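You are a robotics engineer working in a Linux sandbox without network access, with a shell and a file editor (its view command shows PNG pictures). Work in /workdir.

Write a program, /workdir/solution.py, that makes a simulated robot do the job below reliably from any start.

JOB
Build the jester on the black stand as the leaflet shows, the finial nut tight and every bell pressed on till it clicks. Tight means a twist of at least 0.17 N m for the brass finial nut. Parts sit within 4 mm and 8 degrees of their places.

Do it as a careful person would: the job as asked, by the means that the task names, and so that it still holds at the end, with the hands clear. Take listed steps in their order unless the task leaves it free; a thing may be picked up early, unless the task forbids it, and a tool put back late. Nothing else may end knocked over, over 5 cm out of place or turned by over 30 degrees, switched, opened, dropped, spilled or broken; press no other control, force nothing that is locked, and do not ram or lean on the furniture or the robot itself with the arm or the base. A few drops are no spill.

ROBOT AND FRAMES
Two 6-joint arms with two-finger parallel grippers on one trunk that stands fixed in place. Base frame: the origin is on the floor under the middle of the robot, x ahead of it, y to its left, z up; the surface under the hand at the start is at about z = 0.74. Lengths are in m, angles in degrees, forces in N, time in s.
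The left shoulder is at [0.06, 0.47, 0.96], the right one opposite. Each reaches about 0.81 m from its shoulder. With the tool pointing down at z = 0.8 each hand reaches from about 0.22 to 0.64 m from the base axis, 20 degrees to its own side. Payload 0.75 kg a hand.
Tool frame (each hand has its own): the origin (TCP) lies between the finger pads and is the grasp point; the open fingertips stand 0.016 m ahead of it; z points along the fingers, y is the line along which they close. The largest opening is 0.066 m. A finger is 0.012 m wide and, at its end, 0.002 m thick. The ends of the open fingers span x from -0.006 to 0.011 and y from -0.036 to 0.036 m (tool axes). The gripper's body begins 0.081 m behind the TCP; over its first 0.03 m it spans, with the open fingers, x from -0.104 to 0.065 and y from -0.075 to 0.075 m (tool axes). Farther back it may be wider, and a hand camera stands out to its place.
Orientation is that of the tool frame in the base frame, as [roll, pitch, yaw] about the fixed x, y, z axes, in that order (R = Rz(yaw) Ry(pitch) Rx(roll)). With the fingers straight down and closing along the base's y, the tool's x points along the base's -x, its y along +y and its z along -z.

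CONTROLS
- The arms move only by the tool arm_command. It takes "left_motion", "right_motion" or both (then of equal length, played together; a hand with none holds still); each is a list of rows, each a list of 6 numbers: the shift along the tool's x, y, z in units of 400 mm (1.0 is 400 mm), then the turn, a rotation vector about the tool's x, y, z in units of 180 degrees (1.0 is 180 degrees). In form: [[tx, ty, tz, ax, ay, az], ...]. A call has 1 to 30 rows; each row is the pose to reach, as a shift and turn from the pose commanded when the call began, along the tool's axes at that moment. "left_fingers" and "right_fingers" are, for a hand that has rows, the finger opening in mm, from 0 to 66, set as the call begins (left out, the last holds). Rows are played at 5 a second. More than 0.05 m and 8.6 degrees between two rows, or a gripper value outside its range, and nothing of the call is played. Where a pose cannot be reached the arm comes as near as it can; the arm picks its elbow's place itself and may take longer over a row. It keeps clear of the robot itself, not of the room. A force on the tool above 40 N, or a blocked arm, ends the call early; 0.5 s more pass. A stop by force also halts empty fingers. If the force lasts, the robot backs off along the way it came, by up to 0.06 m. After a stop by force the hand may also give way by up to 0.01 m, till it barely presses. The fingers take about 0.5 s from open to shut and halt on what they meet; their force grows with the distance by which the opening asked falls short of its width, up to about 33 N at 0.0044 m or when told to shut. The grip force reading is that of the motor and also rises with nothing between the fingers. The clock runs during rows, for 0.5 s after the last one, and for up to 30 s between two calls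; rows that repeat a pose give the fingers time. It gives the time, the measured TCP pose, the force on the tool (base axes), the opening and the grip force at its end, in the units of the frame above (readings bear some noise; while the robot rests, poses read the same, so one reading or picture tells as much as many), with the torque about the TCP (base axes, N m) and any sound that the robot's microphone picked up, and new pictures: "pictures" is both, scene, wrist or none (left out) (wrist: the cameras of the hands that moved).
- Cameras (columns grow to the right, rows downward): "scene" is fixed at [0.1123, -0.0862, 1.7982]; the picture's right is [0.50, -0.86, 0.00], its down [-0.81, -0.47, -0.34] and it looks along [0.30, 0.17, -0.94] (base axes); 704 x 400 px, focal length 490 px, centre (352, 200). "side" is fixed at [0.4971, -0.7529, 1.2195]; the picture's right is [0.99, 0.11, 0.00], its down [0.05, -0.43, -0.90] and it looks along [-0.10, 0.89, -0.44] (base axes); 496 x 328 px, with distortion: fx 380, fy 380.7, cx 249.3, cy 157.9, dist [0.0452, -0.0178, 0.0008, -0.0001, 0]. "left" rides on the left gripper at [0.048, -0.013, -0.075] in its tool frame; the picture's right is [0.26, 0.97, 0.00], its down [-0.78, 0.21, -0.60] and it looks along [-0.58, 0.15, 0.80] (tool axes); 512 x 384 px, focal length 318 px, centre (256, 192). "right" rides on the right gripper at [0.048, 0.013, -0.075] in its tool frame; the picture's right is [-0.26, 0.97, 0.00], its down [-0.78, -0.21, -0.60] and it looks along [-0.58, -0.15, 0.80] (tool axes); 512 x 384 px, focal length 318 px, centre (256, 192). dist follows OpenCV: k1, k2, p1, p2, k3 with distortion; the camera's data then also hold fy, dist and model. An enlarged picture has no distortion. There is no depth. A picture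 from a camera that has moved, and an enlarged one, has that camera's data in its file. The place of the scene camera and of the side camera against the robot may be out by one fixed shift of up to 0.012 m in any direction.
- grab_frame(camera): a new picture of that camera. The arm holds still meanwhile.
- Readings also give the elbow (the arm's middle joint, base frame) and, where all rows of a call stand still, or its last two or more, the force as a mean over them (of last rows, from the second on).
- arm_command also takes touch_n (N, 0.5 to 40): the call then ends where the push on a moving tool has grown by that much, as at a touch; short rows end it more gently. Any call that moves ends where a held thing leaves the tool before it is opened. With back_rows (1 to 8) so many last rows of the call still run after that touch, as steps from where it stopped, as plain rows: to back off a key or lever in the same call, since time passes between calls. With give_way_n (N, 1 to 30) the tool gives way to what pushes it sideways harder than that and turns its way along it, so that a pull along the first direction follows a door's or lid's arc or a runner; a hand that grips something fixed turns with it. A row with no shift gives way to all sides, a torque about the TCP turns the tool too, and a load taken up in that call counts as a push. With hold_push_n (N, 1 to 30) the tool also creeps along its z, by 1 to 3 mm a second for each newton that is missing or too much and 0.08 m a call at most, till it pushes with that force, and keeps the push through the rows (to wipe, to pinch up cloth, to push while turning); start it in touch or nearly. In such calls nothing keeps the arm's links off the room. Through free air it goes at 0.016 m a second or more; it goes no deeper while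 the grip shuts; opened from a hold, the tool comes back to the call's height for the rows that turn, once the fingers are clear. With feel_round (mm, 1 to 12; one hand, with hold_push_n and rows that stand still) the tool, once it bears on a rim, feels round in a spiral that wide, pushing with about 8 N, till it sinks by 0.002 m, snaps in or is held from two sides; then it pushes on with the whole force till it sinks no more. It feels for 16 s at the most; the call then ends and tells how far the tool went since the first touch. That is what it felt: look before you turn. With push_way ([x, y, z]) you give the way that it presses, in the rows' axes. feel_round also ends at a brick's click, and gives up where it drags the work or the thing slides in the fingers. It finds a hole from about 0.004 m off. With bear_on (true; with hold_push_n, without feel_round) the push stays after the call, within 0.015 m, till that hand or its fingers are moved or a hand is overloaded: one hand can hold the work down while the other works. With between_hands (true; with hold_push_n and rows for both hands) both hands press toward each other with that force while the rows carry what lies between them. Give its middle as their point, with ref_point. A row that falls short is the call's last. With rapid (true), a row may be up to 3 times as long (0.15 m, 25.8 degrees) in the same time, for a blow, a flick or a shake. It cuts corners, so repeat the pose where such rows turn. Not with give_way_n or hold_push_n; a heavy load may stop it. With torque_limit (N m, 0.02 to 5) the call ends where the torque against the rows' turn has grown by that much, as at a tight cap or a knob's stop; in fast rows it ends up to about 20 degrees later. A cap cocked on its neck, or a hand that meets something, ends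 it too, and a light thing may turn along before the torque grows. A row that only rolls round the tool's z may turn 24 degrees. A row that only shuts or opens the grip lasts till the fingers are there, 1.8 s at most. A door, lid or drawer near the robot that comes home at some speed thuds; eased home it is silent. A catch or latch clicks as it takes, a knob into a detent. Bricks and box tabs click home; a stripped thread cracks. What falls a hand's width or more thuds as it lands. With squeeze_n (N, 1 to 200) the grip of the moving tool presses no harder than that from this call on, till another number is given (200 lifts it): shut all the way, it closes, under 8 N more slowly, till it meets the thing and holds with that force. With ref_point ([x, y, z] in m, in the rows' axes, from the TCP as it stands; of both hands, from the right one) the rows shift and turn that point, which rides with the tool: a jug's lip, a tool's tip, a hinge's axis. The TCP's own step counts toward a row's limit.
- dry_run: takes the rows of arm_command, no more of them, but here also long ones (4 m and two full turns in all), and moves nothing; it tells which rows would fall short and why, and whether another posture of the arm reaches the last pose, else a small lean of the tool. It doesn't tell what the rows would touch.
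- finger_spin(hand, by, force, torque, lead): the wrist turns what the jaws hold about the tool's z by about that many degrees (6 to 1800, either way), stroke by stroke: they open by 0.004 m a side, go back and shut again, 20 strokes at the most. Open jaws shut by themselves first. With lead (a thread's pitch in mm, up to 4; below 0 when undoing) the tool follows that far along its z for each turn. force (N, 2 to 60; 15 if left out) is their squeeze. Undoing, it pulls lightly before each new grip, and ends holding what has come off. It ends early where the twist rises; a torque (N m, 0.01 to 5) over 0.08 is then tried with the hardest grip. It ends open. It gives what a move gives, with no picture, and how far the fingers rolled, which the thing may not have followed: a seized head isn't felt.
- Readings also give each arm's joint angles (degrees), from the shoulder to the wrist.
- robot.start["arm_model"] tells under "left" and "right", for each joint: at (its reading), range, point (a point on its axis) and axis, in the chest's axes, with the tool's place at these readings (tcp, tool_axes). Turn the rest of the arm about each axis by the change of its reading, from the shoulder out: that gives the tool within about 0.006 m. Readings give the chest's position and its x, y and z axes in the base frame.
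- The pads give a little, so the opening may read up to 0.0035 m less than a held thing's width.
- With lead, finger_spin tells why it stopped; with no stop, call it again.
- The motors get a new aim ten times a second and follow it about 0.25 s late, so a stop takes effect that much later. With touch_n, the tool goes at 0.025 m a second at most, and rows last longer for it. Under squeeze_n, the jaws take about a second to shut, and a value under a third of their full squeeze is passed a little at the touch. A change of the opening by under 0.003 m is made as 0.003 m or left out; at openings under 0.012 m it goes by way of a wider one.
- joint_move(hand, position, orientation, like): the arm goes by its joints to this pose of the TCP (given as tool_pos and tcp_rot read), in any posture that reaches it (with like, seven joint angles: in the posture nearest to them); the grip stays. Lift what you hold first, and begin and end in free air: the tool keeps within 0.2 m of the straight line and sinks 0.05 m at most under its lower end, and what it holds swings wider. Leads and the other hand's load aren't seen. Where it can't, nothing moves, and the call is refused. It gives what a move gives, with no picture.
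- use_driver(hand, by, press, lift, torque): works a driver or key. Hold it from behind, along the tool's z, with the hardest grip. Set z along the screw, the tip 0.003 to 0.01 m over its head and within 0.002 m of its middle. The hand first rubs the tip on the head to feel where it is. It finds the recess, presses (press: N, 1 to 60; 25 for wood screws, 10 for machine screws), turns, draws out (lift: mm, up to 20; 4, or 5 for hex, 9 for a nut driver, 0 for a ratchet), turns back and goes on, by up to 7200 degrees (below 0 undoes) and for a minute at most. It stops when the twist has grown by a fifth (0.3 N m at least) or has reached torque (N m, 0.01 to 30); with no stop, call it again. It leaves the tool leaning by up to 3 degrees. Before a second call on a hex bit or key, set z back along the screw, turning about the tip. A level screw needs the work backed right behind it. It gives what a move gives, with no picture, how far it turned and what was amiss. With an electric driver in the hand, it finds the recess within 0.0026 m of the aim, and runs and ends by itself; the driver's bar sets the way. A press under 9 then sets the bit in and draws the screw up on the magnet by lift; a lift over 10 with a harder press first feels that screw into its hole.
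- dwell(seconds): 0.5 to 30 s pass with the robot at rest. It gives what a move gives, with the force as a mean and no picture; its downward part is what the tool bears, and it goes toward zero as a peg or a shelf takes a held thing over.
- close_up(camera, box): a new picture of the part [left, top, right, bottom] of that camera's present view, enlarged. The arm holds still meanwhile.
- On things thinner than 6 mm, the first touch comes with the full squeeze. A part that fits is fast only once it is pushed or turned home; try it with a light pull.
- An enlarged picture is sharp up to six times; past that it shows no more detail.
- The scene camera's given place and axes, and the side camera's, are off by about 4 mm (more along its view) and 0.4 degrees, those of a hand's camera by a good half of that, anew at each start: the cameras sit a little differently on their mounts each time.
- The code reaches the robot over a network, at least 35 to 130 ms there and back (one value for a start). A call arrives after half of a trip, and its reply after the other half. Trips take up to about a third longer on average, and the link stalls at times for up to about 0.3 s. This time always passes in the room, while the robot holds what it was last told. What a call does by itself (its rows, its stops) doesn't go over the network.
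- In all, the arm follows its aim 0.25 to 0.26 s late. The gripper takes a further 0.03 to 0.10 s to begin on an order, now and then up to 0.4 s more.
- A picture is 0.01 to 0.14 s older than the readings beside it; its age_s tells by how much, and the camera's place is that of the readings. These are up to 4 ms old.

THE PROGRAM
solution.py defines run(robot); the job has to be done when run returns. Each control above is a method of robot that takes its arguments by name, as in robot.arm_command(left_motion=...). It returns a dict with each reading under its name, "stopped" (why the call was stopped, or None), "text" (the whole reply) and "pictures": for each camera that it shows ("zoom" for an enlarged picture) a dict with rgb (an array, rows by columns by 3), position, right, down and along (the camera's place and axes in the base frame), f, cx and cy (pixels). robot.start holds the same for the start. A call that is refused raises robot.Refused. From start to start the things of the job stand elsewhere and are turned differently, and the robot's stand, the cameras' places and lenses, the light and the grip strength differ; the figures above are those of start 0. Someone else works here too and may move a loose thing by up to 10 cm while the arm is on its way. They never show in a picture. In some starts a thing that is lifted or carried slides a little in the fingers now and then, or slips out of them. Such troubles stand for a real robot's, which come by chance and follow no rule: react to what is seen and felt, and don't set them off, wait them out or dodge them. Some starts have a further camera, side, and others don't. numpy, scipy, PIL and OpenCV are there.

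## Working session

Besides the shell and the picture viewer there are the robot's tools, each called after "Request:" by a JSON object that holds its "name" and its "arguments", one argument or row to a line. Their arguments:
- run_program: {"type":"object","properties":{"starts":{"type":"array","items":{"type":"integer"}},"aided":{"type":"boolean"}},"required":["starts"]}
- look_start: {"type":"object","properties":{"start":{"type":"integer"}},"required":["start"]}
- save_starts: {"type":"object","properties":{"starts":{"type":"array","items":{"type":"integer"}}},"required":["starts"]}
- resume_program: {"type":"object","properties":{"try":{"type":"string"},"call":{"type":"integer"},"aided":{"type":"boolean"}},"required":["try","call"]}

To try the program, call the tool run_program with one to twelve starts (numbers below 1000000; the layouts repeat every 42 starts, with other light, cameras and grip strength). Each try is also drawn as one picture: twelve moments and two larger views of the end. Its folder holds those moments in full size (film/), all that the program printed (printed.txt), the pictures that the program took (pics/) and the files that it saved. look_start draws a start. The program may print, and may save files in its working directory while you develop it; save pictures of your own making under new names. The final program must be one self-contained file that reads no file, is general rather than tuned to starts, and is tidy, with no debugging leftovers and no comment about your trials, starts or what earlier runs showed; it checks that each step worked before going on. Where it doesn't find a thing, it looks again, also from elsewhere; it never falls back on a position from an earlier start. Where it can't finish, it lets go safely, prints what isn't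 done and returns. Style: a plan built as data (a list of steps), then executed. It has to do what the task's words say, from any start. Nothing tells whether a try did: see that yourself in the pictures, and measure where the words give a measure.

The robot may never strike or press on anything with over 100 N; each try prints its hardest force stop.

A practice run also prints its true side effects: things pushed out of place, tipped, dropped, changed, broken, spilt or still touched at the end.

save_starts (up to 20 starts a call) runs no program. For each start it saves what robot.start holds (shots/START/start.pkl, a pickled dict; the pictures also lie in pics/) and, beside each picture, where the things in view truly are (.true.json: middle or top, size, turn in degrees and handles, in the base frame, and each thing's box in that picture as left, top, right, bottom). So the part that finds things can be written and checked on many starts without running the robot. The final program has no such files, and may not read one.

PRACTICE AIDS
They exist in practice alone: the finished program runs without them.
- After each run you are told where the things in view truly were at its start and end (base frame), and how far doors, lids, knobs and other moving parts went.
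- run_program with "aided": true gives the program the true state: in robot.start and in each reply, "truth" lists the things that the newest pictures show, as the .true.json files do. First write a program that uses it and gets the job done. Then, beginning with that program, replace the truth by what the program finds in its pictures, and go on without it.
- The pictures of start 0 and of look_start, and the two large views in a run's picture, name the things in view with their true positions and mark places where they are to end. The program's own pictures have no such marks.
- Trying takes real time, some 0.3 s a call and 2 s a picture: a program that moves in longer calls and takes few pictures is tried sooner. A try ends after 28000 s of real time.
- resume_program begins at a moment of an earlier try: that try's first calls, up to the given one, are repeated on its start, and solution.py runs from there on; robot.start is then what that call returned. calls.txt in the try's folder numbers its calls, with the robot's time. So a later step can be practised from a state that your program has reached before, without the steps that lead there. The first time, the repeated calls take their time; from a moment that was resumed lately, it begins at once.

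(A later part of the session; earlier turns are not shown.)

```bash
cd /workdir && cat src/f_arm.py src/g_bench.py
```

```text
# ---------------------------------------------------------------- driving an arm

STIFFNESS = np.array([160, 250, 230, 75, 75, 10])
LEARNING = np.array([0.45, 0.6, 0.6, 0.4, 0.4, 0.3])
LARGEST_BIAS = np.array([0.2, 1.2, 1, 0.45, 0.45, 0.45]) * DEG


class Arm:
    """Moves one arm along joint paths, making up for the friction in its joints."""

    def __init__(self, robot, side):
        self.robot, self.side = robot, side
        start = robot.start
        mount = inverse(self.read_pose(start)) @ stated_pose(start['pictures'][side])
        self.chain = Chain(start['arm_model'][side], np.round(start['chest position'], 3), mount)
        self.held = self.grip = None
        self.heard = ''
        self.note(start)
        self.aim = self.q
        self.lag = np.zeros(6)
        self.bias = np.zeros((2, 6))
        self.forward = np.ones(6, int)
        self.gain = np.ones(3)
        self.sightings = []

    def read_pose(self, reply):
        angles = Rotation.from_euler('xyz', reply[self.side + '_tcp_rot'], degrees=True)
        return frame(angles.as_rotvec(), reply[self.side + '_tool_pos'])

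    def note(self, reply):
        self.reply = reply
        self.q = self.chain.read_joints(self.read_pose(reply))
        self.width = reply[self.side + '_gripper_width']
        self.force = np.array(reply.get(self.side + '_mean force', reply[self.side + '_force']))
        self.wrench = np.r_[self.force, reply[self.side + '_torque']]
        self.heard += str(reply.get('heard', ''))
        if self.held:
            self.held.pose = self.pose @ self.grip

    @property
    def pose(self):
        return self.chain.tool(self.q)

    @property
    def clicked(self):
        return 'snap' in self.heard or 'click' in self.heard

    def take_aim(self):
        """Commands the aim outright: rows only add to the commanded pose, which a row that falls short changes."""
        pose = self.chain.tool(self.aim, true=False)
        with contextlib.suppress(self.robot.Refused):
            self.note(self.robot.joint_move(
                hand=self.side, position=origin(pose).tolist(), like=self.reply[self.side + '_joint angles'],
                orientation=Rotation.from_matrix(pose[:3, :3]).as_euler('xyz', degrees=True).tolist()))

    def play(self, aims, opening=None, **options):
        """Sends joint aims as rows."""
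        aims = self.paced([self.aim] + list(aims), 0.045, 8 * DEG)
        if opening is not None:
            options[self.side + '_fingers'] = float(np.clip(opening / MM, 0, 66))
        for first in range(0, len(aims), 30):
            batch = aims[first:first + 30]
            moves = inverse(self.chain.tool(self.aim, true=False)) @ self.chain.tool(batch, true=False)
            options[self.side + '_motion'] = np.hstack([origin(moves) / 0.4, rotvec_of(moves) / np.pi]).tolist()
            self.note(self.robot.arm_command(**options))
            self.aim = batch[-1]
            if self.reply['stopped']:
                self.aim, self.lag = self.q, np.zeros(6)
                raise Setback('the %s arm was stopped: %s' % (self.side, self.reply['stopped']))

    def paced(self, path, length, angle):
        """The path after its first point, in steps no longer than given."""
        steps = []
        for a, b in zip(path, path[1:]):
            poses = self.chain.tool(np.linspace(a, b, 9))
            pieces = 8 * gap(poses[:-1], poses[1:])
            count = max(norm(pieces[:, :3], axis=1).max() / length, norm(pieces[:, 3:], axis=1).max() / angle,
                        abs(b - a).max() / angle)
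            steps.extend(np.linspace(a, b, int(count) + 2)[1:])
        return np.array(steps)

    def dead_band(self, q):
        """How far the aim leads each joint when it turns backward, and when it turns forward."""
        frames = self.chain.frames(q)
        load = norm(((origin(frames[3]) + origin(frames[6])) / 2 - self.chain.shoulder)[:2])
        return np.array([[-0.16, -0.9 - 3.1 * load, -0.75, -0.2, -0.18, -0.2],
                         [0.16, -0.17, -0.05, 0.2, 0.18, 0.2]]) * DEG + self.bias

    @property
    def goal(self):
        """The joint angles last asked for."""
        return self.aim - self.lag

    def load(self, point, forces):
        """How far the aim has to lead the joints for a point of the tool to exert these forces."""
        return forces @ self.chain.jacobian(self.q, point)[:3] / STIFFNESS

    def led(self, path, load=0.):
        """Aims that make the joints follow the path in spite of their friction, and not creep where they rest."""
        aims, last, rested = [], self.goal, 0
        for q in path:
            rested, band = np.where(abs(q - last) > 1e-5, 0, rested + 1), self.dead_band(q) + load
            self.forward = np.where(rested, self.forward, q > last)
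            self.lag = np.select([rested == 0, rested > 3], [band[self.forward, range(6)], band.mean(0)], self.lag)
            aims.append(q + self.lag)
            last = q
        return aims

    def follow(self, path, pace=0.04, **options):
        """Goes through the joint angles of the path, slowing down at each."""
        steps, last = [], self.goal
        for q in path:
            leg = np.r_[[last], self.paced([last, q], pace, 7 * DEG)]
            steps += list(leg[1:-1]) + [q + share * (leg[-2] - q) for share in (0.4, 0.1, 0)]
            last = q
        return self.play(self.led(steps + [last] * 2), **options)

    def line(self, end, count=4):
        """Joint angles along the straight way from the pose last asked for, as far as the joints allow."""
        start = self.chain.tool(self.goal)
        path = self.chain.joints(nudged(start, np.linspace(0, 1, count + 1)[1:, None] * gap(start, end)))
        return np.clip(path, JOINT_LIMITS[0] - 4 * DEG, JOINT_LIMITS[1] + 4 * DEG)

    def glide(self, end, pace=0.005, **options):
        path = self.line(end, int(norm(origin(end - self.chain.tool(self.goal))) / pace) + 2)
        easing = [path[-1] + share * (path[-2] - path[-1]) for share in (0.4, 0.1, 0)]
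        return self.play(self.led(list(path[:-1]) + easing), **options)

    def slide(self, by, pace=0.005, **options):
        return self.glide(shift(by) @ self.chain.tool(self.goal), pace, **options)

    def fingers(self, opening, rows=4, **options):
        """Stays where it is, pushing on nothing, and sets the fingers."""
        self.lag = self.dead_band(self.q).mean(0)
        self.play([self.q + self.lag] * rows, opening, **options)

    def ease(self):
        self.fingers(None, 2)

    def exert(self, q, point, forces):
        """Aims so far beyond a posture that a point of the tool, if held there, exerts these forces in turn."""
        lags = self.dead_band(q)[self.forward, range(6)] + self.load(point, forces)
        self.lag = lags[-1]
        self.play(q + lags)

    def learn(self, q):
        """Corrects the dead band by how far the free arm has stopped from a posture."""
        self.bias[self.forward, range(6)] += np.clip(LEARNING * (q - self.q), -0.3 * DEG, 0.3 * DEG)
        self.bias = np.clip(self.bias, -LARGEST_BIAS, LARGEST_BIAS)

    def settle(self, pose, way, point=FINGERTIP, within=0.4 * MM, tries=5):
        """Closes in on a pose, each joint turning as it will further along the way, till a point is in line."""
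        q, onward = self.chain.joints(shift([0 * way, 8 * MM * way]) @ pose)
        if leeway(q) < -4 * DEG:
            raise Setback('the %s arm does not reach there' % self.side)
        least = np.array([0.3, 0.3, 0.4, 0.7, 0.7, 0.8]) * DEG
        run_up = np.where(onward < q - 1e-6, -1, 1) * np.maximum(abs(onward - q), least)
        for _ in range(tries):
            start = list(self.paced([self.goal, q - 1.3 * run_up], 0.008, 4 * DEG))
            self.play(self.led(start + [q - run_up * share for share in (1.3, 1, 0.6, 0.3, 0.12, 0.03, 0, 0)]))
            self.learn(q)
            miss = carry(self.pose, point) - carry(pose, point)
            if norm(np.cross(miss, way)) < within and abs(miss @ way) < 3 * within:
                break
        return miss

    def bodies(self, q=None, width=None):
        """The shapes of the fingers, the palm and the forearm, each with its pose."""
        frames = self.chain.frames(self.q if q is None else q)
        half = (self.width if width is None else width) / 2
        return ([(FINGERS[side], frames[6] @ shift(side * half * Y)) for side in FINGERS]
                + [(PALM, frames[6]), (FOREARM, frames[3] @ shift(-self.chain.fore * X))])


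# ---------------------------------------------------------------- the bench: what is where, and free ways

LEVELS = (0.83, 0.88, 0.94, 1, 1.06, 1.14)


class Room:
    """What one arm has to keep clear of."""

    def __init__(self, bench, arm, bodies=None):
        self.bench, self.arm = bench, arm
        bodies = bodies or bench.bodies(arm.held) + bench.other(arm).bodies()
        skins = np.concatenate([carry(pose, shape.skin) for shape, pose in bodies])
        self.tree = cKDTree(skins, balanced_tree=False, compact_nodes=False)

    def room_for(self, points):
        """The least distance of some points from anything; the floor, being well known, may come nearer."""
        distances = self.tree.query(points, eps=0.15, distance_upper_bound=0.045)[0]
        heights = points[..., 2] - self.bench.floor(points) + MM
        return np.minimum(distances, heights + np.clip(heights, 0, 3 * MM)).min(-1)

    def clearance(self, q, width, laden=False):
        """The least distance between the arm and anything else, for each of a stack of postures."""
        margins = (0, 0, 8 * MM, 18 * MM)
        rooms = [self.room_for(carry(pose, shape.skin)) - margin
                 for (shape, pose), margin in zip(self.arm.bodies(q, width), margins)]
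        if laden and self.arm.held:
            load = thinned(self.arm.held.kind.shape.skin, 5 * MM)
            rooms.append(self.room_for(carry(self.arm.chain.tool(q) @ self.arm.grip, load)))
        return np.minimum(np.min(rooms, 0), 0.03)

    def route(self, goal):
        """A joint path to the goal that keeps well clear, except near its ends."""
        arm, chain, start, width = self.arm, self.arm.chain, self.arm.goal, self.arm.width
        ends = np.array([start, goal])
        end_rooms = self.clearance(ends, width, True) - 1.5 * MM

        def moved(q, level=0., drawn_in=0., step=0 * Z):
            pose = chain.tool(q, true=False) @ shift(step)
            inward = unit((chain.shoulder - origin(pose)) * [1, 1, 0])
            lifted = shift(max(level - pose[2, 3], 0) * Z + drawn_in * inward) @ pose
            return np.clip(chain.read_joints(lifted), *JOINT_LIMITS)

        @functools.lru_cache(None)
        def is_free(a, b, margin):
            steps = arm.paced(np.array([a, b]), 0.015, 5 * DEG)
            for some in (steps[::-5], steps):
                travelled = abs((some[:, None] - ends) * [0.5, 0.5, 0.35, 0.15, 0.2, 0.03]).max(-1)
                if (self.clearance(some, width, True) < np.minimum(margin, (end_rooms + 0.25 * travelled).min(1))).any():
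                    return False
            return True

        def exits(q):
            steps = [-0.1 * Z, *np.c_[ring_of(0.05, 8), [-0.1] * 8], *np.c_[ring_of(0.07, 8), [-0.02] * 8]]
            ways = [[q, moved(q, step=step)] for step in steps]
            return [way for way in ways if is_free(*map(tuple, way), 0.008)][:4] + [[q]]

        def outer_legs():
            yield [start], [goal]
            yield from itertools.product(exits(start), exits(goal))

        for leaving, arriving in outer_legs():
            for margin, drawn_in, level in itertools.product((0.022, 0.008), (0, 0.08, 0.2), LEVELS):
                up, first, last, down = (moved(leaving[-1], level), moved(leaving[-1], level, drawn_in),
                                         moved(arriving[-1], level, drawn_in), moved(arriving[-1], level))
                for middle in ([], [first], [last], [first, last], [up, first, last, down]):
                    path = leaving + middle + arriving[::-1]
                    if all(is_free(tuple(a), tuple(b), margin) for a, b in zip(path, path[1:])):
                        return path[1:]
        raise NoWay('the %s arm has no free way' % arm.side)


class Bench:
    """The robot, and all that is known of the things before it."""

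    def __init__(self, robot):
        self.robot = robot
        self.arms = [Arm(robot, side) for side in ('left', 'right')]
        self.mat = np.eye(4)
        self.things, self.phantoms = [], []
        self.setbacks, self.dice = 0, np.random.default_rng(0)

    def whims(self, count):
        """Random costs that grow with the setbacks of the present job, so that a new try is made in a new way."""
        return 1.2 * self.setbacks * self.dice.random(count)

    def other(self, arm):
        return self.arms[arm is self.arms[0]]

    def nearest_arm(self, point):
        return min(self.arms, key=lambda arm: norm(point - arm.chain.shoulder))

    def those(self, kind):
        return [thing for thing in self.things if thing.kind is kind]

    def misses(self, kind):
        return len(self.those(kind)) < STOCK.count(kind)

    def is_taken(self, point, *without):
        return any(norm(thing.middle - point) < 9 * MM for thing in self.things if thing not in without)

    def forget(self, thing):
        self.things.remove(thing)
        self.phantoms.append(thing)
        raise Setback('the %s is not where it was' % thing.kind.name)

    def move(self, thing, pose):
        """Notes a thing's new pose; what is fitted on it goes along."""
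        for other in self.things:
            if other.host is thing:
                self.move(other, pose @ inverse(thing.pose) @ other.pose)
        thing.pose = pose

    def bodies(self, *without):
        return [thing.body for thing in self.things if thing not in without]

    def on_mat(self, points, margin=0.):
        return (abs(carry(inverse(self.mat), points)[..., :2]) < MAT_HALF - margin).all(-1)

    def floor(self, points):
        """The height of the arms' feet, of the robot's own bench, of the mat or of the table."""
        x, y = points[..., 0], abs(points[..., 1]) - self.arms[0].chain.shoulder[1]
        return np.select([(x < 0.16) & (abs(y) < 0.095), x < 0.185, self.on_mat(points, -2 * MM)],
                         [1., 0.835, MAT_Z], TABLE_Z)

    def travel(self, arm, goal, opening=None):
        arm.follow(Room(self, arm).route(goal), 0.03 if arm.held else 0.04)
        if opening and abs(opening - arm.width) > 3 * MM:
            arm.fingers(opening)
        arm.take_aim()

    def make_way_for(self, arm):
        if not self.other(arm).held:
            self.park(self.other(arm))

    def park(self, arm):
        posture = np.array([np.copysign(35, arm.chain.shoulder[1]), -20, 105, 0, 85, 0]) * DEG
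        if abs(arm.goal - posture).max() > 5 * DEG:
            self.travel(arm, posture)

    def shoot(self, arm, point=None, radius=None):
        """A picture from the hand's camera, enlarged to so much round a point if one is given."""
        chain = arm.chain
        if point is None:
            reply = self.robot.grab_frame(camera=arm.side)
        else:
            whole = Picture(self.robot.start['pictures'][arm.side], arm.pose @ chain.lens)
            half = np.clip(radius * whole.focal / norm(point - origin(whole.pose)) / whole.size[1], 1 / 12, 0.5)
            half = np.round(half * 128) / 128 * whole.size
            middle = np.clip(np.round(whole.project(point)), half, whole.size - half)
            box = np.r_[middle - half, middle + half].astype(int).tolist()
            reply = self.robot.close_up(camera=arm.side, box=box)
        data = reply['pictures'][arm.side if point is None else 'zoom']
        arm.heard += str(reply.get('heard', ''))
        arm.q = chain.read_joints(stated_pose(data) @ inverse(chain.mount))
        picture = Picture(data, arm.pose @ chain.lens, arm.gain)
        picture.hands = arm.bodies()[:2] + self.other(arm).bodies()
        return picture

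    def sight_grid(self, arm):
        """Takes a whole picture and improves the arm's calibration by the grid in it."""
        chain, picture = arm.chain, self.shoot(arm)
        slope = chain.predict(arm.q)[1]
        expected = slope @ chain.covariance @ slope.T + READING_NOISE
        seen = locate_on_grid(picture, self.mat, expected)
        if seen:
            off = gap(picture.pose, seen[0])
            if off @ np.linalg.solve(expected + seen[1], off) < 150:
                arm.sightings.append((arm.q, *seen))
                chain.calibrate(arm.sightings)
                picture.pose = arm.pose @ chain.lens
        return picture

    def overlook(self, arm, point, roll, height=0.33):
        """Brings the camera high over a point, as nearly as it can, the wrist rolled so far."""
        heading, tilt = lattice(range(-180, 180, 15), range(0, 41, 5)).T * DEG
        poses = tool_axes(heading + azimuth(point - arm.chain.shoulder), tilt, heading + roll)
        cameras = poses @ arm.chain.lens
        sights = swing(cameras, unit([0, -0.1, 1]))
        q = arm.chain.joints(shift(point + sights * height / sights[:, 2:] - origin(cameras)) @ poses)
        self.travel(arm, q[np.argmin(strain(q) + (np.arccos(-sights[:, 2]) / (20 * DEG)) ** 2)], FULLY_OPEN)

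    def vantages(self, arm, point, distance, way):
        """Postures from which the camera looks at a point, the best for looking along the way first."""
        heading, tilt, roll = lattice(range(-180, 180, 20), range(0, 61, 10), range(-135, 181, 45)).T * DEG
        poses = tool_axes(heading + azimuth(point - arm.chain.shoulder), tilt, roll)
        sight = distance * unit([0, -0.33, 1])
        poses = shift(point - carry(poses @ arm.chain.lens, sight)) @ poses
        q = arm.chain.joints(poses)
        astray = np.arccos(np.clip(swing(poses @ arm.chain.lens, unit(sight)) @ unit(way), -1, 1))
        costs = strain(q) + (astray / (18 * DEG)) ** 2 + 0.1 * norm(q - arm.goal, axis=1) + self.whims(len(q))
        order = np.argsort(costs)[:min(60, np.isfinite(costs).sum())]
        return q[order], costs[order]

    def view(self, arm, thing, way, point, radius):
        """Brings the camera to where it sees so much of a thing round a point; takes a whole picture."""
        probes = carry(thing.pose, thing.kind.shape.skin)
        probes = probes[norm(probes - point, axis=1) < radius]
        probes = probes[::len(probes) // 40 + 1]
        room, margin, options = Room(self, arm), 0.028 if self.other(arm).held else 0.012, []
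        screens = self.bodies(thing) + self.other(arm).bodies()
        for farther in (0, 0.05, 0.11):
            for q, cost in zip(*self.vantages(arm, point, 0.14 + radius + farther, way)):
                cost += 12 * farther
                if options and cost > min(option[0] for option in options):
                    break
                if room.clearance(q, FULLY_OPEN) > margin:
                    camera = Picture(self.robot.start['pictures'][arm.side], arm.chain.predict(q)[0])
                    depths = nearest_faces(camera, screens, camera.project(probes))[0]
                    options.append((cost + 15 * np.mean(depths < carry(inverse(camera.pose), probes)[:, 2] - 0.01), q))
        if not options:
            raise Setback('the %s camera cannot get a view of the %s' % (arm.side, thing.kind.name))
        self.travel(arm, min(options, key=lambda option: option[0])[1], FULLY_OPEN)
        return self.sight_grid(arm)

    def views(self, arm, thing, tilt=35, point=None, radius=None):
        """The whole and the close pictures of a thing from two sides."""
        point = thing.middle if point is None else point
        radius = radius or thing.kind.shape.radius + 10 * MM
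        self.make_way_for(arm)
        ways = swing(tool_axes(azimuth(point - arm.chain.shoulder) + np.array([-48, 48]) * DEG, tilt * DEG), Z)
        return tuple(zip(*[(self.view(arm, thing, way, point, radius), self.shoot(arm, point, radius)) for way in ways]))

    def refit(self, thing, freedom, pictures, poses=None, shape=None):
        """The best fit of a thing, going out from its own pose or from each of some others."""
        return max((fit(shape or thing.kind.shape, pose, freedom, pictures, self.bodies(thing))
                    for pose in ([thing.pose] if poses is None else poses)), key=lambda f: f.merit)
```

```bash
cd /workdir && cat src/i_handling.py src/k_hands.py
```

```text
# ---------------------------------------------------------------- choosing grasps

LIFT = 0.03
STAND_OFF = 0.045
LEAST_ROOM = 0.6 * MM
DETOUR = 5.


def backed(pose, distance):
    return pose @ shift(-np.multiply.outer(distance, Z))


def spins(count):
    return turn(Z, np.arange(count) * 2 * np.pi / count)


def cheapest(options):
    return min(options, key=lambda option: option[0])


def present_grasp(arm):
    width = np.array([arm.width + 2 * MM])
    return Grasps(inverse(arm.grip)[None], width, np.minimum(width + 7 * MM, FULLY_OPEN), np.zeros(1))


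def rough_strain(arm, tools, grace=0.):
    """The strain of a stack of tool poses, quickly reckoned; infinite where the palm would be in the table."""
    strains = np.full(tools.shape[:-2], np.inf)
    lowest = (tools[..., 2, :3] @ PALM.quads[:, 0].T).min(-1) + tools[..., 2, 3]
    wrists = origin(tools) - arm.chain.hand * tools[..., :3, 2] - arm.chain.shoulder
    possible = (lowest > TABLE_Z + 6 * MM) & (norm(wrists, axis=-1) < arm.chain.upper + arm.chain.fore + 0.03)
    if possible.any():
        strains[possible] = strain(arm.chain.joints(tools[possible], rounds=1), grace)
    return strains


class Holds:
    """How well an arm can hold a thing by each of some grasps, at any of some poses and lifted from there."""

    def __init__(self, bench, arm, thing, grasps, poses, rise):
        self.arm, self.rise, self.room = arm, rise, Room(bench, arm, bench.bodies(thing))
        self.grasps, self.poses = grasps, np.reshape(poses, (-1, 4, 4))
        tools = self.poses[:, None] @ grasps.frame
        self.grace = GRACE * (grasps is not thing.kind.grasps)
        self.strains = sum(rough_strain(arm, at, self.grace) / 2 for at in (tools, shift(rise * Z) @ tools))
        self.strains += bench.whims(len(grasps.cost))
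        for side in FINGERS:
            n, k = np.nonzero(self.strains < np.inf)
            fingers = tools[n, k] @ shift(side * grasps.opening[k, None] / 2 * Y)
            touching = self.room.room_for(carry(fingers, thinned(FINGERS[side].points, 8 * MM))) < LEAST_ROOM
            self.strains[n[touching], k[touching]] = np.inf
        self.costs = self.strains.min(0)
        self.cramps = {}

    def cramp(self, tool, grasp):
        """The cost of the nearness of other things to the hand; infinite if it would touch them."""
        lifts = shift(np.linspace(0, self.rise, int(self.rise / 0.015) + 2)[:, None] * Z) @ tool
        q = self.arm.chain.joints(np.r_[backed(tool, np.array([0, 0.01, 0.025, STAND_OFF])), lifts])
        room = self.room.clearance(q[:4], grasp.opening).min() if leeway(q).min() > -self.grace else 0
        if room > LEAST_ROOM:
            room = min(room, self.room.clearance(q[4:], grasp.width).min())
        return 0.2 + (3.5 * MM / room) ** 1.7 if room > LEAST_ROOM else np.inf

    def handiness(self, bench, thing, poses):
        """For each pose in which the thing might lie, about what it costs to bring it here from there."""
        totals = self.grasps.cost + self.costs
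        some = np.argsort(totals)[:1500:1 + len(totals) // 1000]
        picks = Holds(bench, self.arm, thing, self.grasps[some], poses, LIFT)
        return np.minimum((picks.strains + totals[some]).min(1), 15 + 3 * bench.dice.random(len(poses)))

    def best(self, k):
        """The least cost of holding by one grasp, and the pose for it."""
        best = np.inf, None
        for n in np.argsort(self.strains[:, k]):
            if self.strains[n, k] + 0.2 >= best[0]:
                break
            tool = self.poses[n] @ self.grasps.frame[k]
            key = tuple(np.round(tool.ravel(), 4))
            if key not in self.cramps:
                self.cramps[key] = self.cramp(tool, self.grasps[k])
            best = cheapest([best, (self.strains[n, k] + self.cramps[key], self.poses[n])])
        return best


def best_grasp(*holds, patience=300):
    """The cost of the grasp that suits all the holds best, and that grasp."""
    least = holds[0].grasps.cost + sum(hold.costs for hold in holds)
    best = np.inf, None
    for k in np.argsort(least)[:patience]:
        cost = least[k]
        if cost + 0.3 >= best[0]:
            break
        for hold in holds:
            cost = cost + hold.best(k)[0] - hold.costs[k] if cost < best[0] else np.inf
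        best = cheapest([best, (cost, holds[0].grasps[k])])
    return best


def open_place(room, y):
    """A point over the bench, low and near the robot, with space for both hands round it."""
    places = lattice(np.arange(0.3, 0.46, 0.03), [y], MAT_Z + np.arange(0.1, 0.3, 0.02))
    return places[np.argmin(places @ [1.5, 0, 1] - 3 * np.minimum(room.tree.query(places)[0], 0.11))]


class Meeting:
    """How well a thing held by each of some grasps can be passed in the air to the hand that is to seat it."""

    def __init__(self, bench, thing, grasps, puts):
        self.bench, self.thing, self.grasps, self.puts = bench, thing, grasps, puts
        self.taker, self.giver = puts.arm, bench.other(puts.arm)
        self.grace, self.margin = (GRACE, 3 * MM) if self.giver.held else (0, 6 * MM)
        places = [open_place(puts.room, y) for y in (-0.08, 0, 0.08)]
        turns = attitudes(thing.kind, 90) @ shift(-thing.kind.shape.middle)
        self.poses = (shift(places)[:, None] @ turns).reshape(-1, 4, 4)
        self.takes = []
        for k in np.argsort(puts.grasps.cost + puts.costs)[np.unique(np.geomspace(1, 600, 70).astype(int)) - 1]:
            take, cost = puts.grasps[k], puts.best(k)[0]
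            if cost < np.inf:
                self.takes.append((cost + take.cost + rough_strain(self.taker, self.poses @ take.frame), take))
        self.costs = np.full(len(grasps.cost), min((costs.min() for costs, _ in self.takes), default=np.inf) + 2)

    def best(self, k):
        """The least cost for one grasp of the giver's, the thing's pose at the meeting, and the taker's grasp."""
        given = self.grasps.frame[k]
        hand, strains = cKDTree(carry(given, HAND)), rough_strain(self.giver, self.poses @ given, self.grace)
        options = []
        for costs, take in self.takes:
            if norm(carry(given, FINGERTIP) - carry(take.frame, FINGERTIP)) > 9 * MM + self.margin:
                apart = hand.query(carry(take.frame, HAND), distance_upper_bound=0.02)[0].min()
                if apart > self.margin:
                    totals = costs + strains + 8 * MM / apart
                    options += [(totals[n], self.poses[n], take) for n in np.argsort(totals)[:4] if totals[n] < np.inf]
        for cost, pose, take in sorted(options, key=lambda option: option[0])[:12]:
            giving = self.giver.chain.joints(backed(pose @ given, np.array([0, STAND_OFF])))
            taking = self.taker.chain.joints(backed(pose @ take.frame, np.array([0, STAND_OFF])))
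            others, offering = self.bench.bodies(self.thing), self.giver.bodies(giving[0])[2:]
            if (min(leeway(giving).min(), leeway(taking).min()) > -self.grace
                    and self.puts.room.room_for(carry(pose, self.thing.kind.shape.skin)) > 4 * self.margin
                    and Room(self.bench, self.giver, others).clearance(giving, 0.03).min() > 4 * self.margin
                    and Room(self.bench, self.taker, others + offering).clearance(taking, 0.03).min() > 4 * self.margin):
                return cost, pose, take
        return np.inf, None, None


def resting_poses(bench, thing, arms):
    """Sets of poses for setting a thing down where the mat is free and the arms reach it, the best first."""
    shape = thing.kind.shape
    spots = carry(bench.mat, lattice(np.arange(-0.15, 0.151, 0.015), np.arange(-0.39, 0.391, 0.015), [0]))
    taken = cKDTree(np.concatenate([carry(pose, other.skin)[:, :2] for other, pose in bench.bodies(thing)]))
    room = (taken.query(spots[:, :2])[0] - shape.radius) * bench.on_mat(spots, 0.025 + shape.radius / 2)
    costs = 0.05 / np.clip(room, 1e-6, 0.08) + sum((norm(spots - arm.chain.shoulder, axis=1) / 0.6) ** 6 for arm in arms)
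    steady = list(turn(X, np.array([90, -90] if thing.kind in HORNS else [0]) * DEG))
    as_it_lay, as_held = [frame(rotvec_of(thing.lay))], [frame(rotvec_of(thing.pose))]
    for lifts, families in [([0, 3], [steady, as_it_lay])] * 2 + [([0, 6, 15, 25], [steady, as_it_lay, as_held])] * 3:
        spot = spots[costs.argmin()]
        costs[norm(spots - spot, axis=1) < 0.05] += 1
        for family, lift in itertools.product(families, lifts):
            turns = np.concatenate([spins(ROUND) @ attitude for attitude in family])
            low = swing(turns, shape.skin)[..., 2].min(-1) - lift * MM
            yield shift(spot - swing(turns, shape.middle) * [1, 1, 0] - low[:, None] * Z) @ turns


# ---------------------------------------------------------------- taking, passing and setting down

PINCH = FINGERTIP - 4 * MM * Z
EXACT = 0.05 * MM


def close_on(bench, arm, thing, grasp, squeeze=200):
    """Takes a last look at a thing, brings the fingers round it and shuts them."""
    kind = thing.kind
    bench.make_way_for(arm)
    arm.fingers(grasp.opening)
    bench.travel(arm, arm.chain.joints(backed(thing.pose @ grasp.frame, STAND_OFF)))
    bench.sight_grid(arm)
    picture = bench.shoot(arm, thing.middle, kind.shape.radius + 8 * MM)
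    metres, degrees = (1.5 * MM, 2.5) if bench.other(arm).held else ([1.5 * MM, 1.5 * MM, 0.3 * MM], [0.7, 0.7, 1.5])
    seen = bench.refit(thing, free(metres, degrees, about=thing.middle - origin(thing.pose)), [picture])
    if seen.share < 0.45 * kind.clarity:
        raise Setback('the %s has moved' % kind.name)
    tool = seen.pose @ grasp.frame
    arm.glide(backed(tool, 0.03))
    arm.settle(backed(tool, 0.02), tool[:3, 2], within=0.6 * MM)
    arm.glide(tool, 3 * MM)
    if norm(carry(arm.pose, FINGERTIP) - carry(tool, FINGERTIP)) > 4 * MM:
        raise Setback('the fingers do not get round the %s' % kind.name)
    arm.fingers(0, 7, squeeze_n=squeeze)
    if arm.width < 0.8 * grasp.width - 3 * MM:
        raise Setback('the fingers missed the %s' % kind.name)
    grip = inverse(arm.pose) @ seen.pose
    arm.held, arm.grip = thing, shift(-carry(grip @ grasp.frame, PINCH)[1] * Y) @ grip


def slit_poses(arm, picture):
    """For places along the fingers, the pose of the held bell that lays the slits in its top on dark lines."""
    bell, pose = arm.held.kind, arm.pose @ arm.grip
    centre, radius = carry(pose, bell.shape.middle), bell.grasps.width[0] / 2
    sight = origin(picture.pose) - centre
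    pixels = MM * picture.focal / norm(sight)
    light = np.log(cv2.GaussianBlur(picture.rgb.mean(2), (0, 0), 0.15 * pixels) + 8)
    disc = cv2.getStructuringElement(cv2.MORPH_ELLIPSE, (2 * int(0.9 * pixels) + 1,) * 2)
    lines = cv2.GaussianBlur(ramp(cv2.morphologyEx(light, cv2.MORPH_BLACKHAT, disc), 0.15, 0.6), (0, 0), 0.25 * pixels)
    pitch, roll, yaw = lattice(range(-150, 151, 5), range(-24, 25, 6), range(0, 90, 6)).T * DEG
    turns = turn(arm.pose[:3, 1], pitch) @ turn(arm.pose[:3, 0], roll) @ frame(rotvec_of(pose)) @ turn(Z, yaw)
    spokes = swing(turns, swing(tool_axes(*lattice(range(0, 360, 90), range(4, 56, 7)).T * DEG), -Z))
    facing = ramp(spokes @ unit(sight), 0.2, 0.5)
    for middle in centre + np.outer(np.r_[0:-13:-1.5, 1.5, 3] * MM, arm.pose[:3, 2]):
        marks = dot(sample(lines, picture.project(middle + radius * spokes)) - 0.2, facing) + np.cos(pitch) - roll ** 2
        yield shift(middle) @ turns[marks.argmax()] @ shift(-bell.shape.middle)


def slipped_poses(arm):
    """The held thing's supposed pose, and those after the turns that it may make between the fingers."""
    wide = arm.held.kind.lean > 90
    slips = lattice([0, -20, 20], [0, -20, 20, -40, 40], [0, -22, 22]) if wide else np.outer([0, -12, 12], Y)
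    return arm.pose @ frame(slips * DEG, PINCH) @ shift(-PINCH) @ arm.grip


def fit_grip(bench, arm, pictures):
    """Finds out from pictures how the held thing sits in the fingers."""
    thing, kind = arm.held, arm.held.kind
    poses = list(slit_poses(arm, pictures[0])) if kind in BELLS else slipped_poses(arm)
    freedom = free([MM, 0.4 * MM, MM], [2, 3, 2], arm.pose, swing(arm.pose, PINCH - origin(arm.grip)))
    seen = bench.refit(thing, freedom, pictures, poses[:1], SLIT_BELLS.get(kind))
    if kind in BELLS or seen.share < 0.9 * kind.clarity:
        other = bench.refit(thing, freedom * (1 if kind in BELLS else 3), pictures, poses, SLIT_BELLS.get(kind))
        seen = other if other.merit > 1.25 * seen.merit else seen
    if seen.share < 0.45 * kind.clarity:
        raise Setback('the %s is not made out in the fingers' % kind.name)
    thing.pose, arm.grip = seen.pose, inverse(arm.pose) @ seen.pose


def check_grip(bench, arm):
    """Looks at the held thing; returns the picture."""
    picture = bench.shoot(arm, arm.held.middle, min(arm.held.kind.shape.radius + 12 * MM, 0.055))
    picture.slack = EXACT
    fit_grip(bench, arm, [picture])
    return picture


def draw_out(bench, arm, rack):
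    """Rocks a horn out of the loose rack stroke by stroke, each time going back as far as the rack has come along."""
    horn, start, foot, lay = arm.held, arm.pose, origin(arm.held.pose), rack.pose
    rocks = np.concatenate([np.outer([0.5, 1, 0.5, 0, -0.5, -1, -0.5, 0], axis) for axis in (X, Y, 1.5 * Z)]) * DEG
    pose, drawn = lay, 0.
    for stroke in range(10):
        heights = np.linspace(drawn, drawn + 8 * MM, len(rocks))
        tools = frame(rocks * min(1.5 + 0.5 * stroke, 4), foot + np.outer(heights, Z)) @ shift(-foot) @ start
        arm.play(arm.led(arm.chain.joints(np.r_[tools, [tools[-1]] * 3])))
        check_grip(bench, arm)
        pictures = [bench.shoot(arm)]
        seen = bench.refit(rack, free(2.5 * MM, 1.5, about=foot - origin(lay)), pictures, [lay, pose])
        pose = seen.pose if seen.share > 0.4 * RACK.clarity else lay
        drawn = horn.pose[2, 3] - max(foot[2], carry(pose @ inverse(lay), foot)[2])
        if drawn > (TENON + 2) * MM:
            rack.pose = bench.refit(rack, free([3 * MM, 3 * MM, 0], [0, 0, 2]), pictures).pose
            return
    arm.glide(start, 2 * MM)
    let_go(arm)
    raise Setback('the %s sticks in the rack' % horn.kind.name)


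def lift_off(bench, arm):
    """Takes the held thing straight up till it is free."""
    thing, end = arm.held, shift(lift_for(bench, arm.held) * Z) @ arm.pose
    for rack in bench.those(RACK) * (thing.kind in HORNS):
        if (abs(carry(inverse(rack.pose) @ thing.pose, -TENON * MM * Z)) < [0.015, 0.1, 0.02]).all():
            draw_out(bench, arm, rack)
    arm.glide(end)


def pick_up(bench, arm, thing, grasp, squeeze=200):
    thing.lay = thing.pose
    close_on(bench, arm, thing, grasp, squeeze)
    lift_off(bench, arm)
    arm.fingers(0, 2, squeeze_n=200)
    check_grip(bench, arm)


def lift_for(bench, thing):
    """How far a thing has to go straight up to be free."""
    post = carry(bench.those(STAND)[0].pose, POST_TOP * MM * Z) - origin(thing.pose)
    return max(LIFT, post[2] + 0.015) if norm(post[:2]) < 10 * MM else LIFT


def let_go(arm):
    arm.held = None
    arm.fingers(arm.width + 10 * MM)
    arm.glide(backed(arm.pose, STAND_OFF), 4 * MM)


def set_down(bench, arm, puts=None):
    """Sets the held thing down where it will be easy to take again, for these puts if any are given."""
    thing = arm.held
    for poses in resting_poses(bench, thing, [arm, puts.arm] if puts and thing.kind not in HORNS else bench.arms):
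        holds = Holds(bench, arm, thing, present_grasp(arm), poses, LIFT)
        if holds.best(0)[0] < np.inf:
            holds.strains += puts.handiness(bench, thing, poses)[:, None] if puts else 0
            pose = holds.best(0)[1]
            tool = pose @ inverse(arm.grip)
            with contextlib.suppress(NoWay):
                bench.make_way_for(arm)
                bench.travel(arm, arm.chain.joints(shift(LIFT * Z) @ tool))
                arm.settle(shift(8 * MM * Z) @ tool, -Z, within=1.5 * MM)
                arm.glide(shift(-1.5 * MM * Z) @ tool, 2 * MM)
                return let_go(arm)
    raise Setback('there is no way to set the %s down' % thing.kind.name)


def hand_over(bench, giver, puts):
    thing, taker = giver.held, puts.arm
    cost, pose, grasp = Meeting(bench, thing, present_grasp(giver), puts).best(0)
    if cost == np.inf:
        raise Setback('the %s cannot be passed on as it is held' % thing.kind.name)
    bench.travel(giver, giver.chain.joints(pose @ inverse(giver.grip)))
    check_grip(bench, giver)
    close_on(bench, taker, thing, grasp)
    let_go(giver)
    check_grip(bench, taker)
    bench.park(giver)


def fetch(bench, thing, seats, rise, sight_seat):
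    """Gets a thing into a hand that can seat it, by way of the other hand or the mat if need be; returns that arm."""
    kind = thing.kind
    for detour in DETOUR * np.array([1, 3, 20, 20]):
        inspect(bench, thing)
        picks = {arm: Holds(bench, arm, thing, kind.grasps, thing.pose, lift_for(bench, thing)) for arm in bench.arms}
        puts = {arm: Holds(bench, arm, thing, kind.grasps, seats, rise) for arm in bench.arms}
        put_cost, _, fitter = cheapest((*best_grasp(puts[arm]), arm) for arm in bench.arms)
        if put_cost == np.inf:
            raise Setback('neither hand can bring the %s to its place' % kind.name)
        ways = [(*best_grasp(picks[arm], puts[arm]), arm, arm) for arm in bench.arms]
        reaches = list(picks.values())
        if cheapest(ways)[0] > DETOUR:
            for arm in bench.arms:
                giver = bench.other(arm)
                if kind in HORNS and picks[giver].costs.min() < np.inf:
                    meeting = Meeting(bench, thing, kind.grasps, puts[arm])
                    ways.append((*best_grasp(picks[giver], meeting, patience=50), giver, arm))
            reaches += [Holds(bench, arm, thing, kind.makeshifts, thing.pose, LIFT) for arm in bench.arms]
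        cost, grasp, picker, arm = cheapest(ways)
        pick_cost, relay_grasp, relay_arm = cheapest((*best_grasp(holds), holds.arm) for holds in reaches)
        if cost < pick_cost + put_cost + detour:
            sight_seat(arm)
            pick_up(bench, picker, thing, grasp)
            if picker is not arm:
                hand_over(bench, picker, puts[arm])
            return arm
        if pick_cost == np.inf:
            raise Setback('neither hand can get hold of the %s' % kind.name)
        pick_up(bench, relay_arm, thing, relay_grasp, 12)
        set_down(bench, relay_arm, puts[fitter])
    raise Setback('the %s does not come to lie handily' % kind.name)
```

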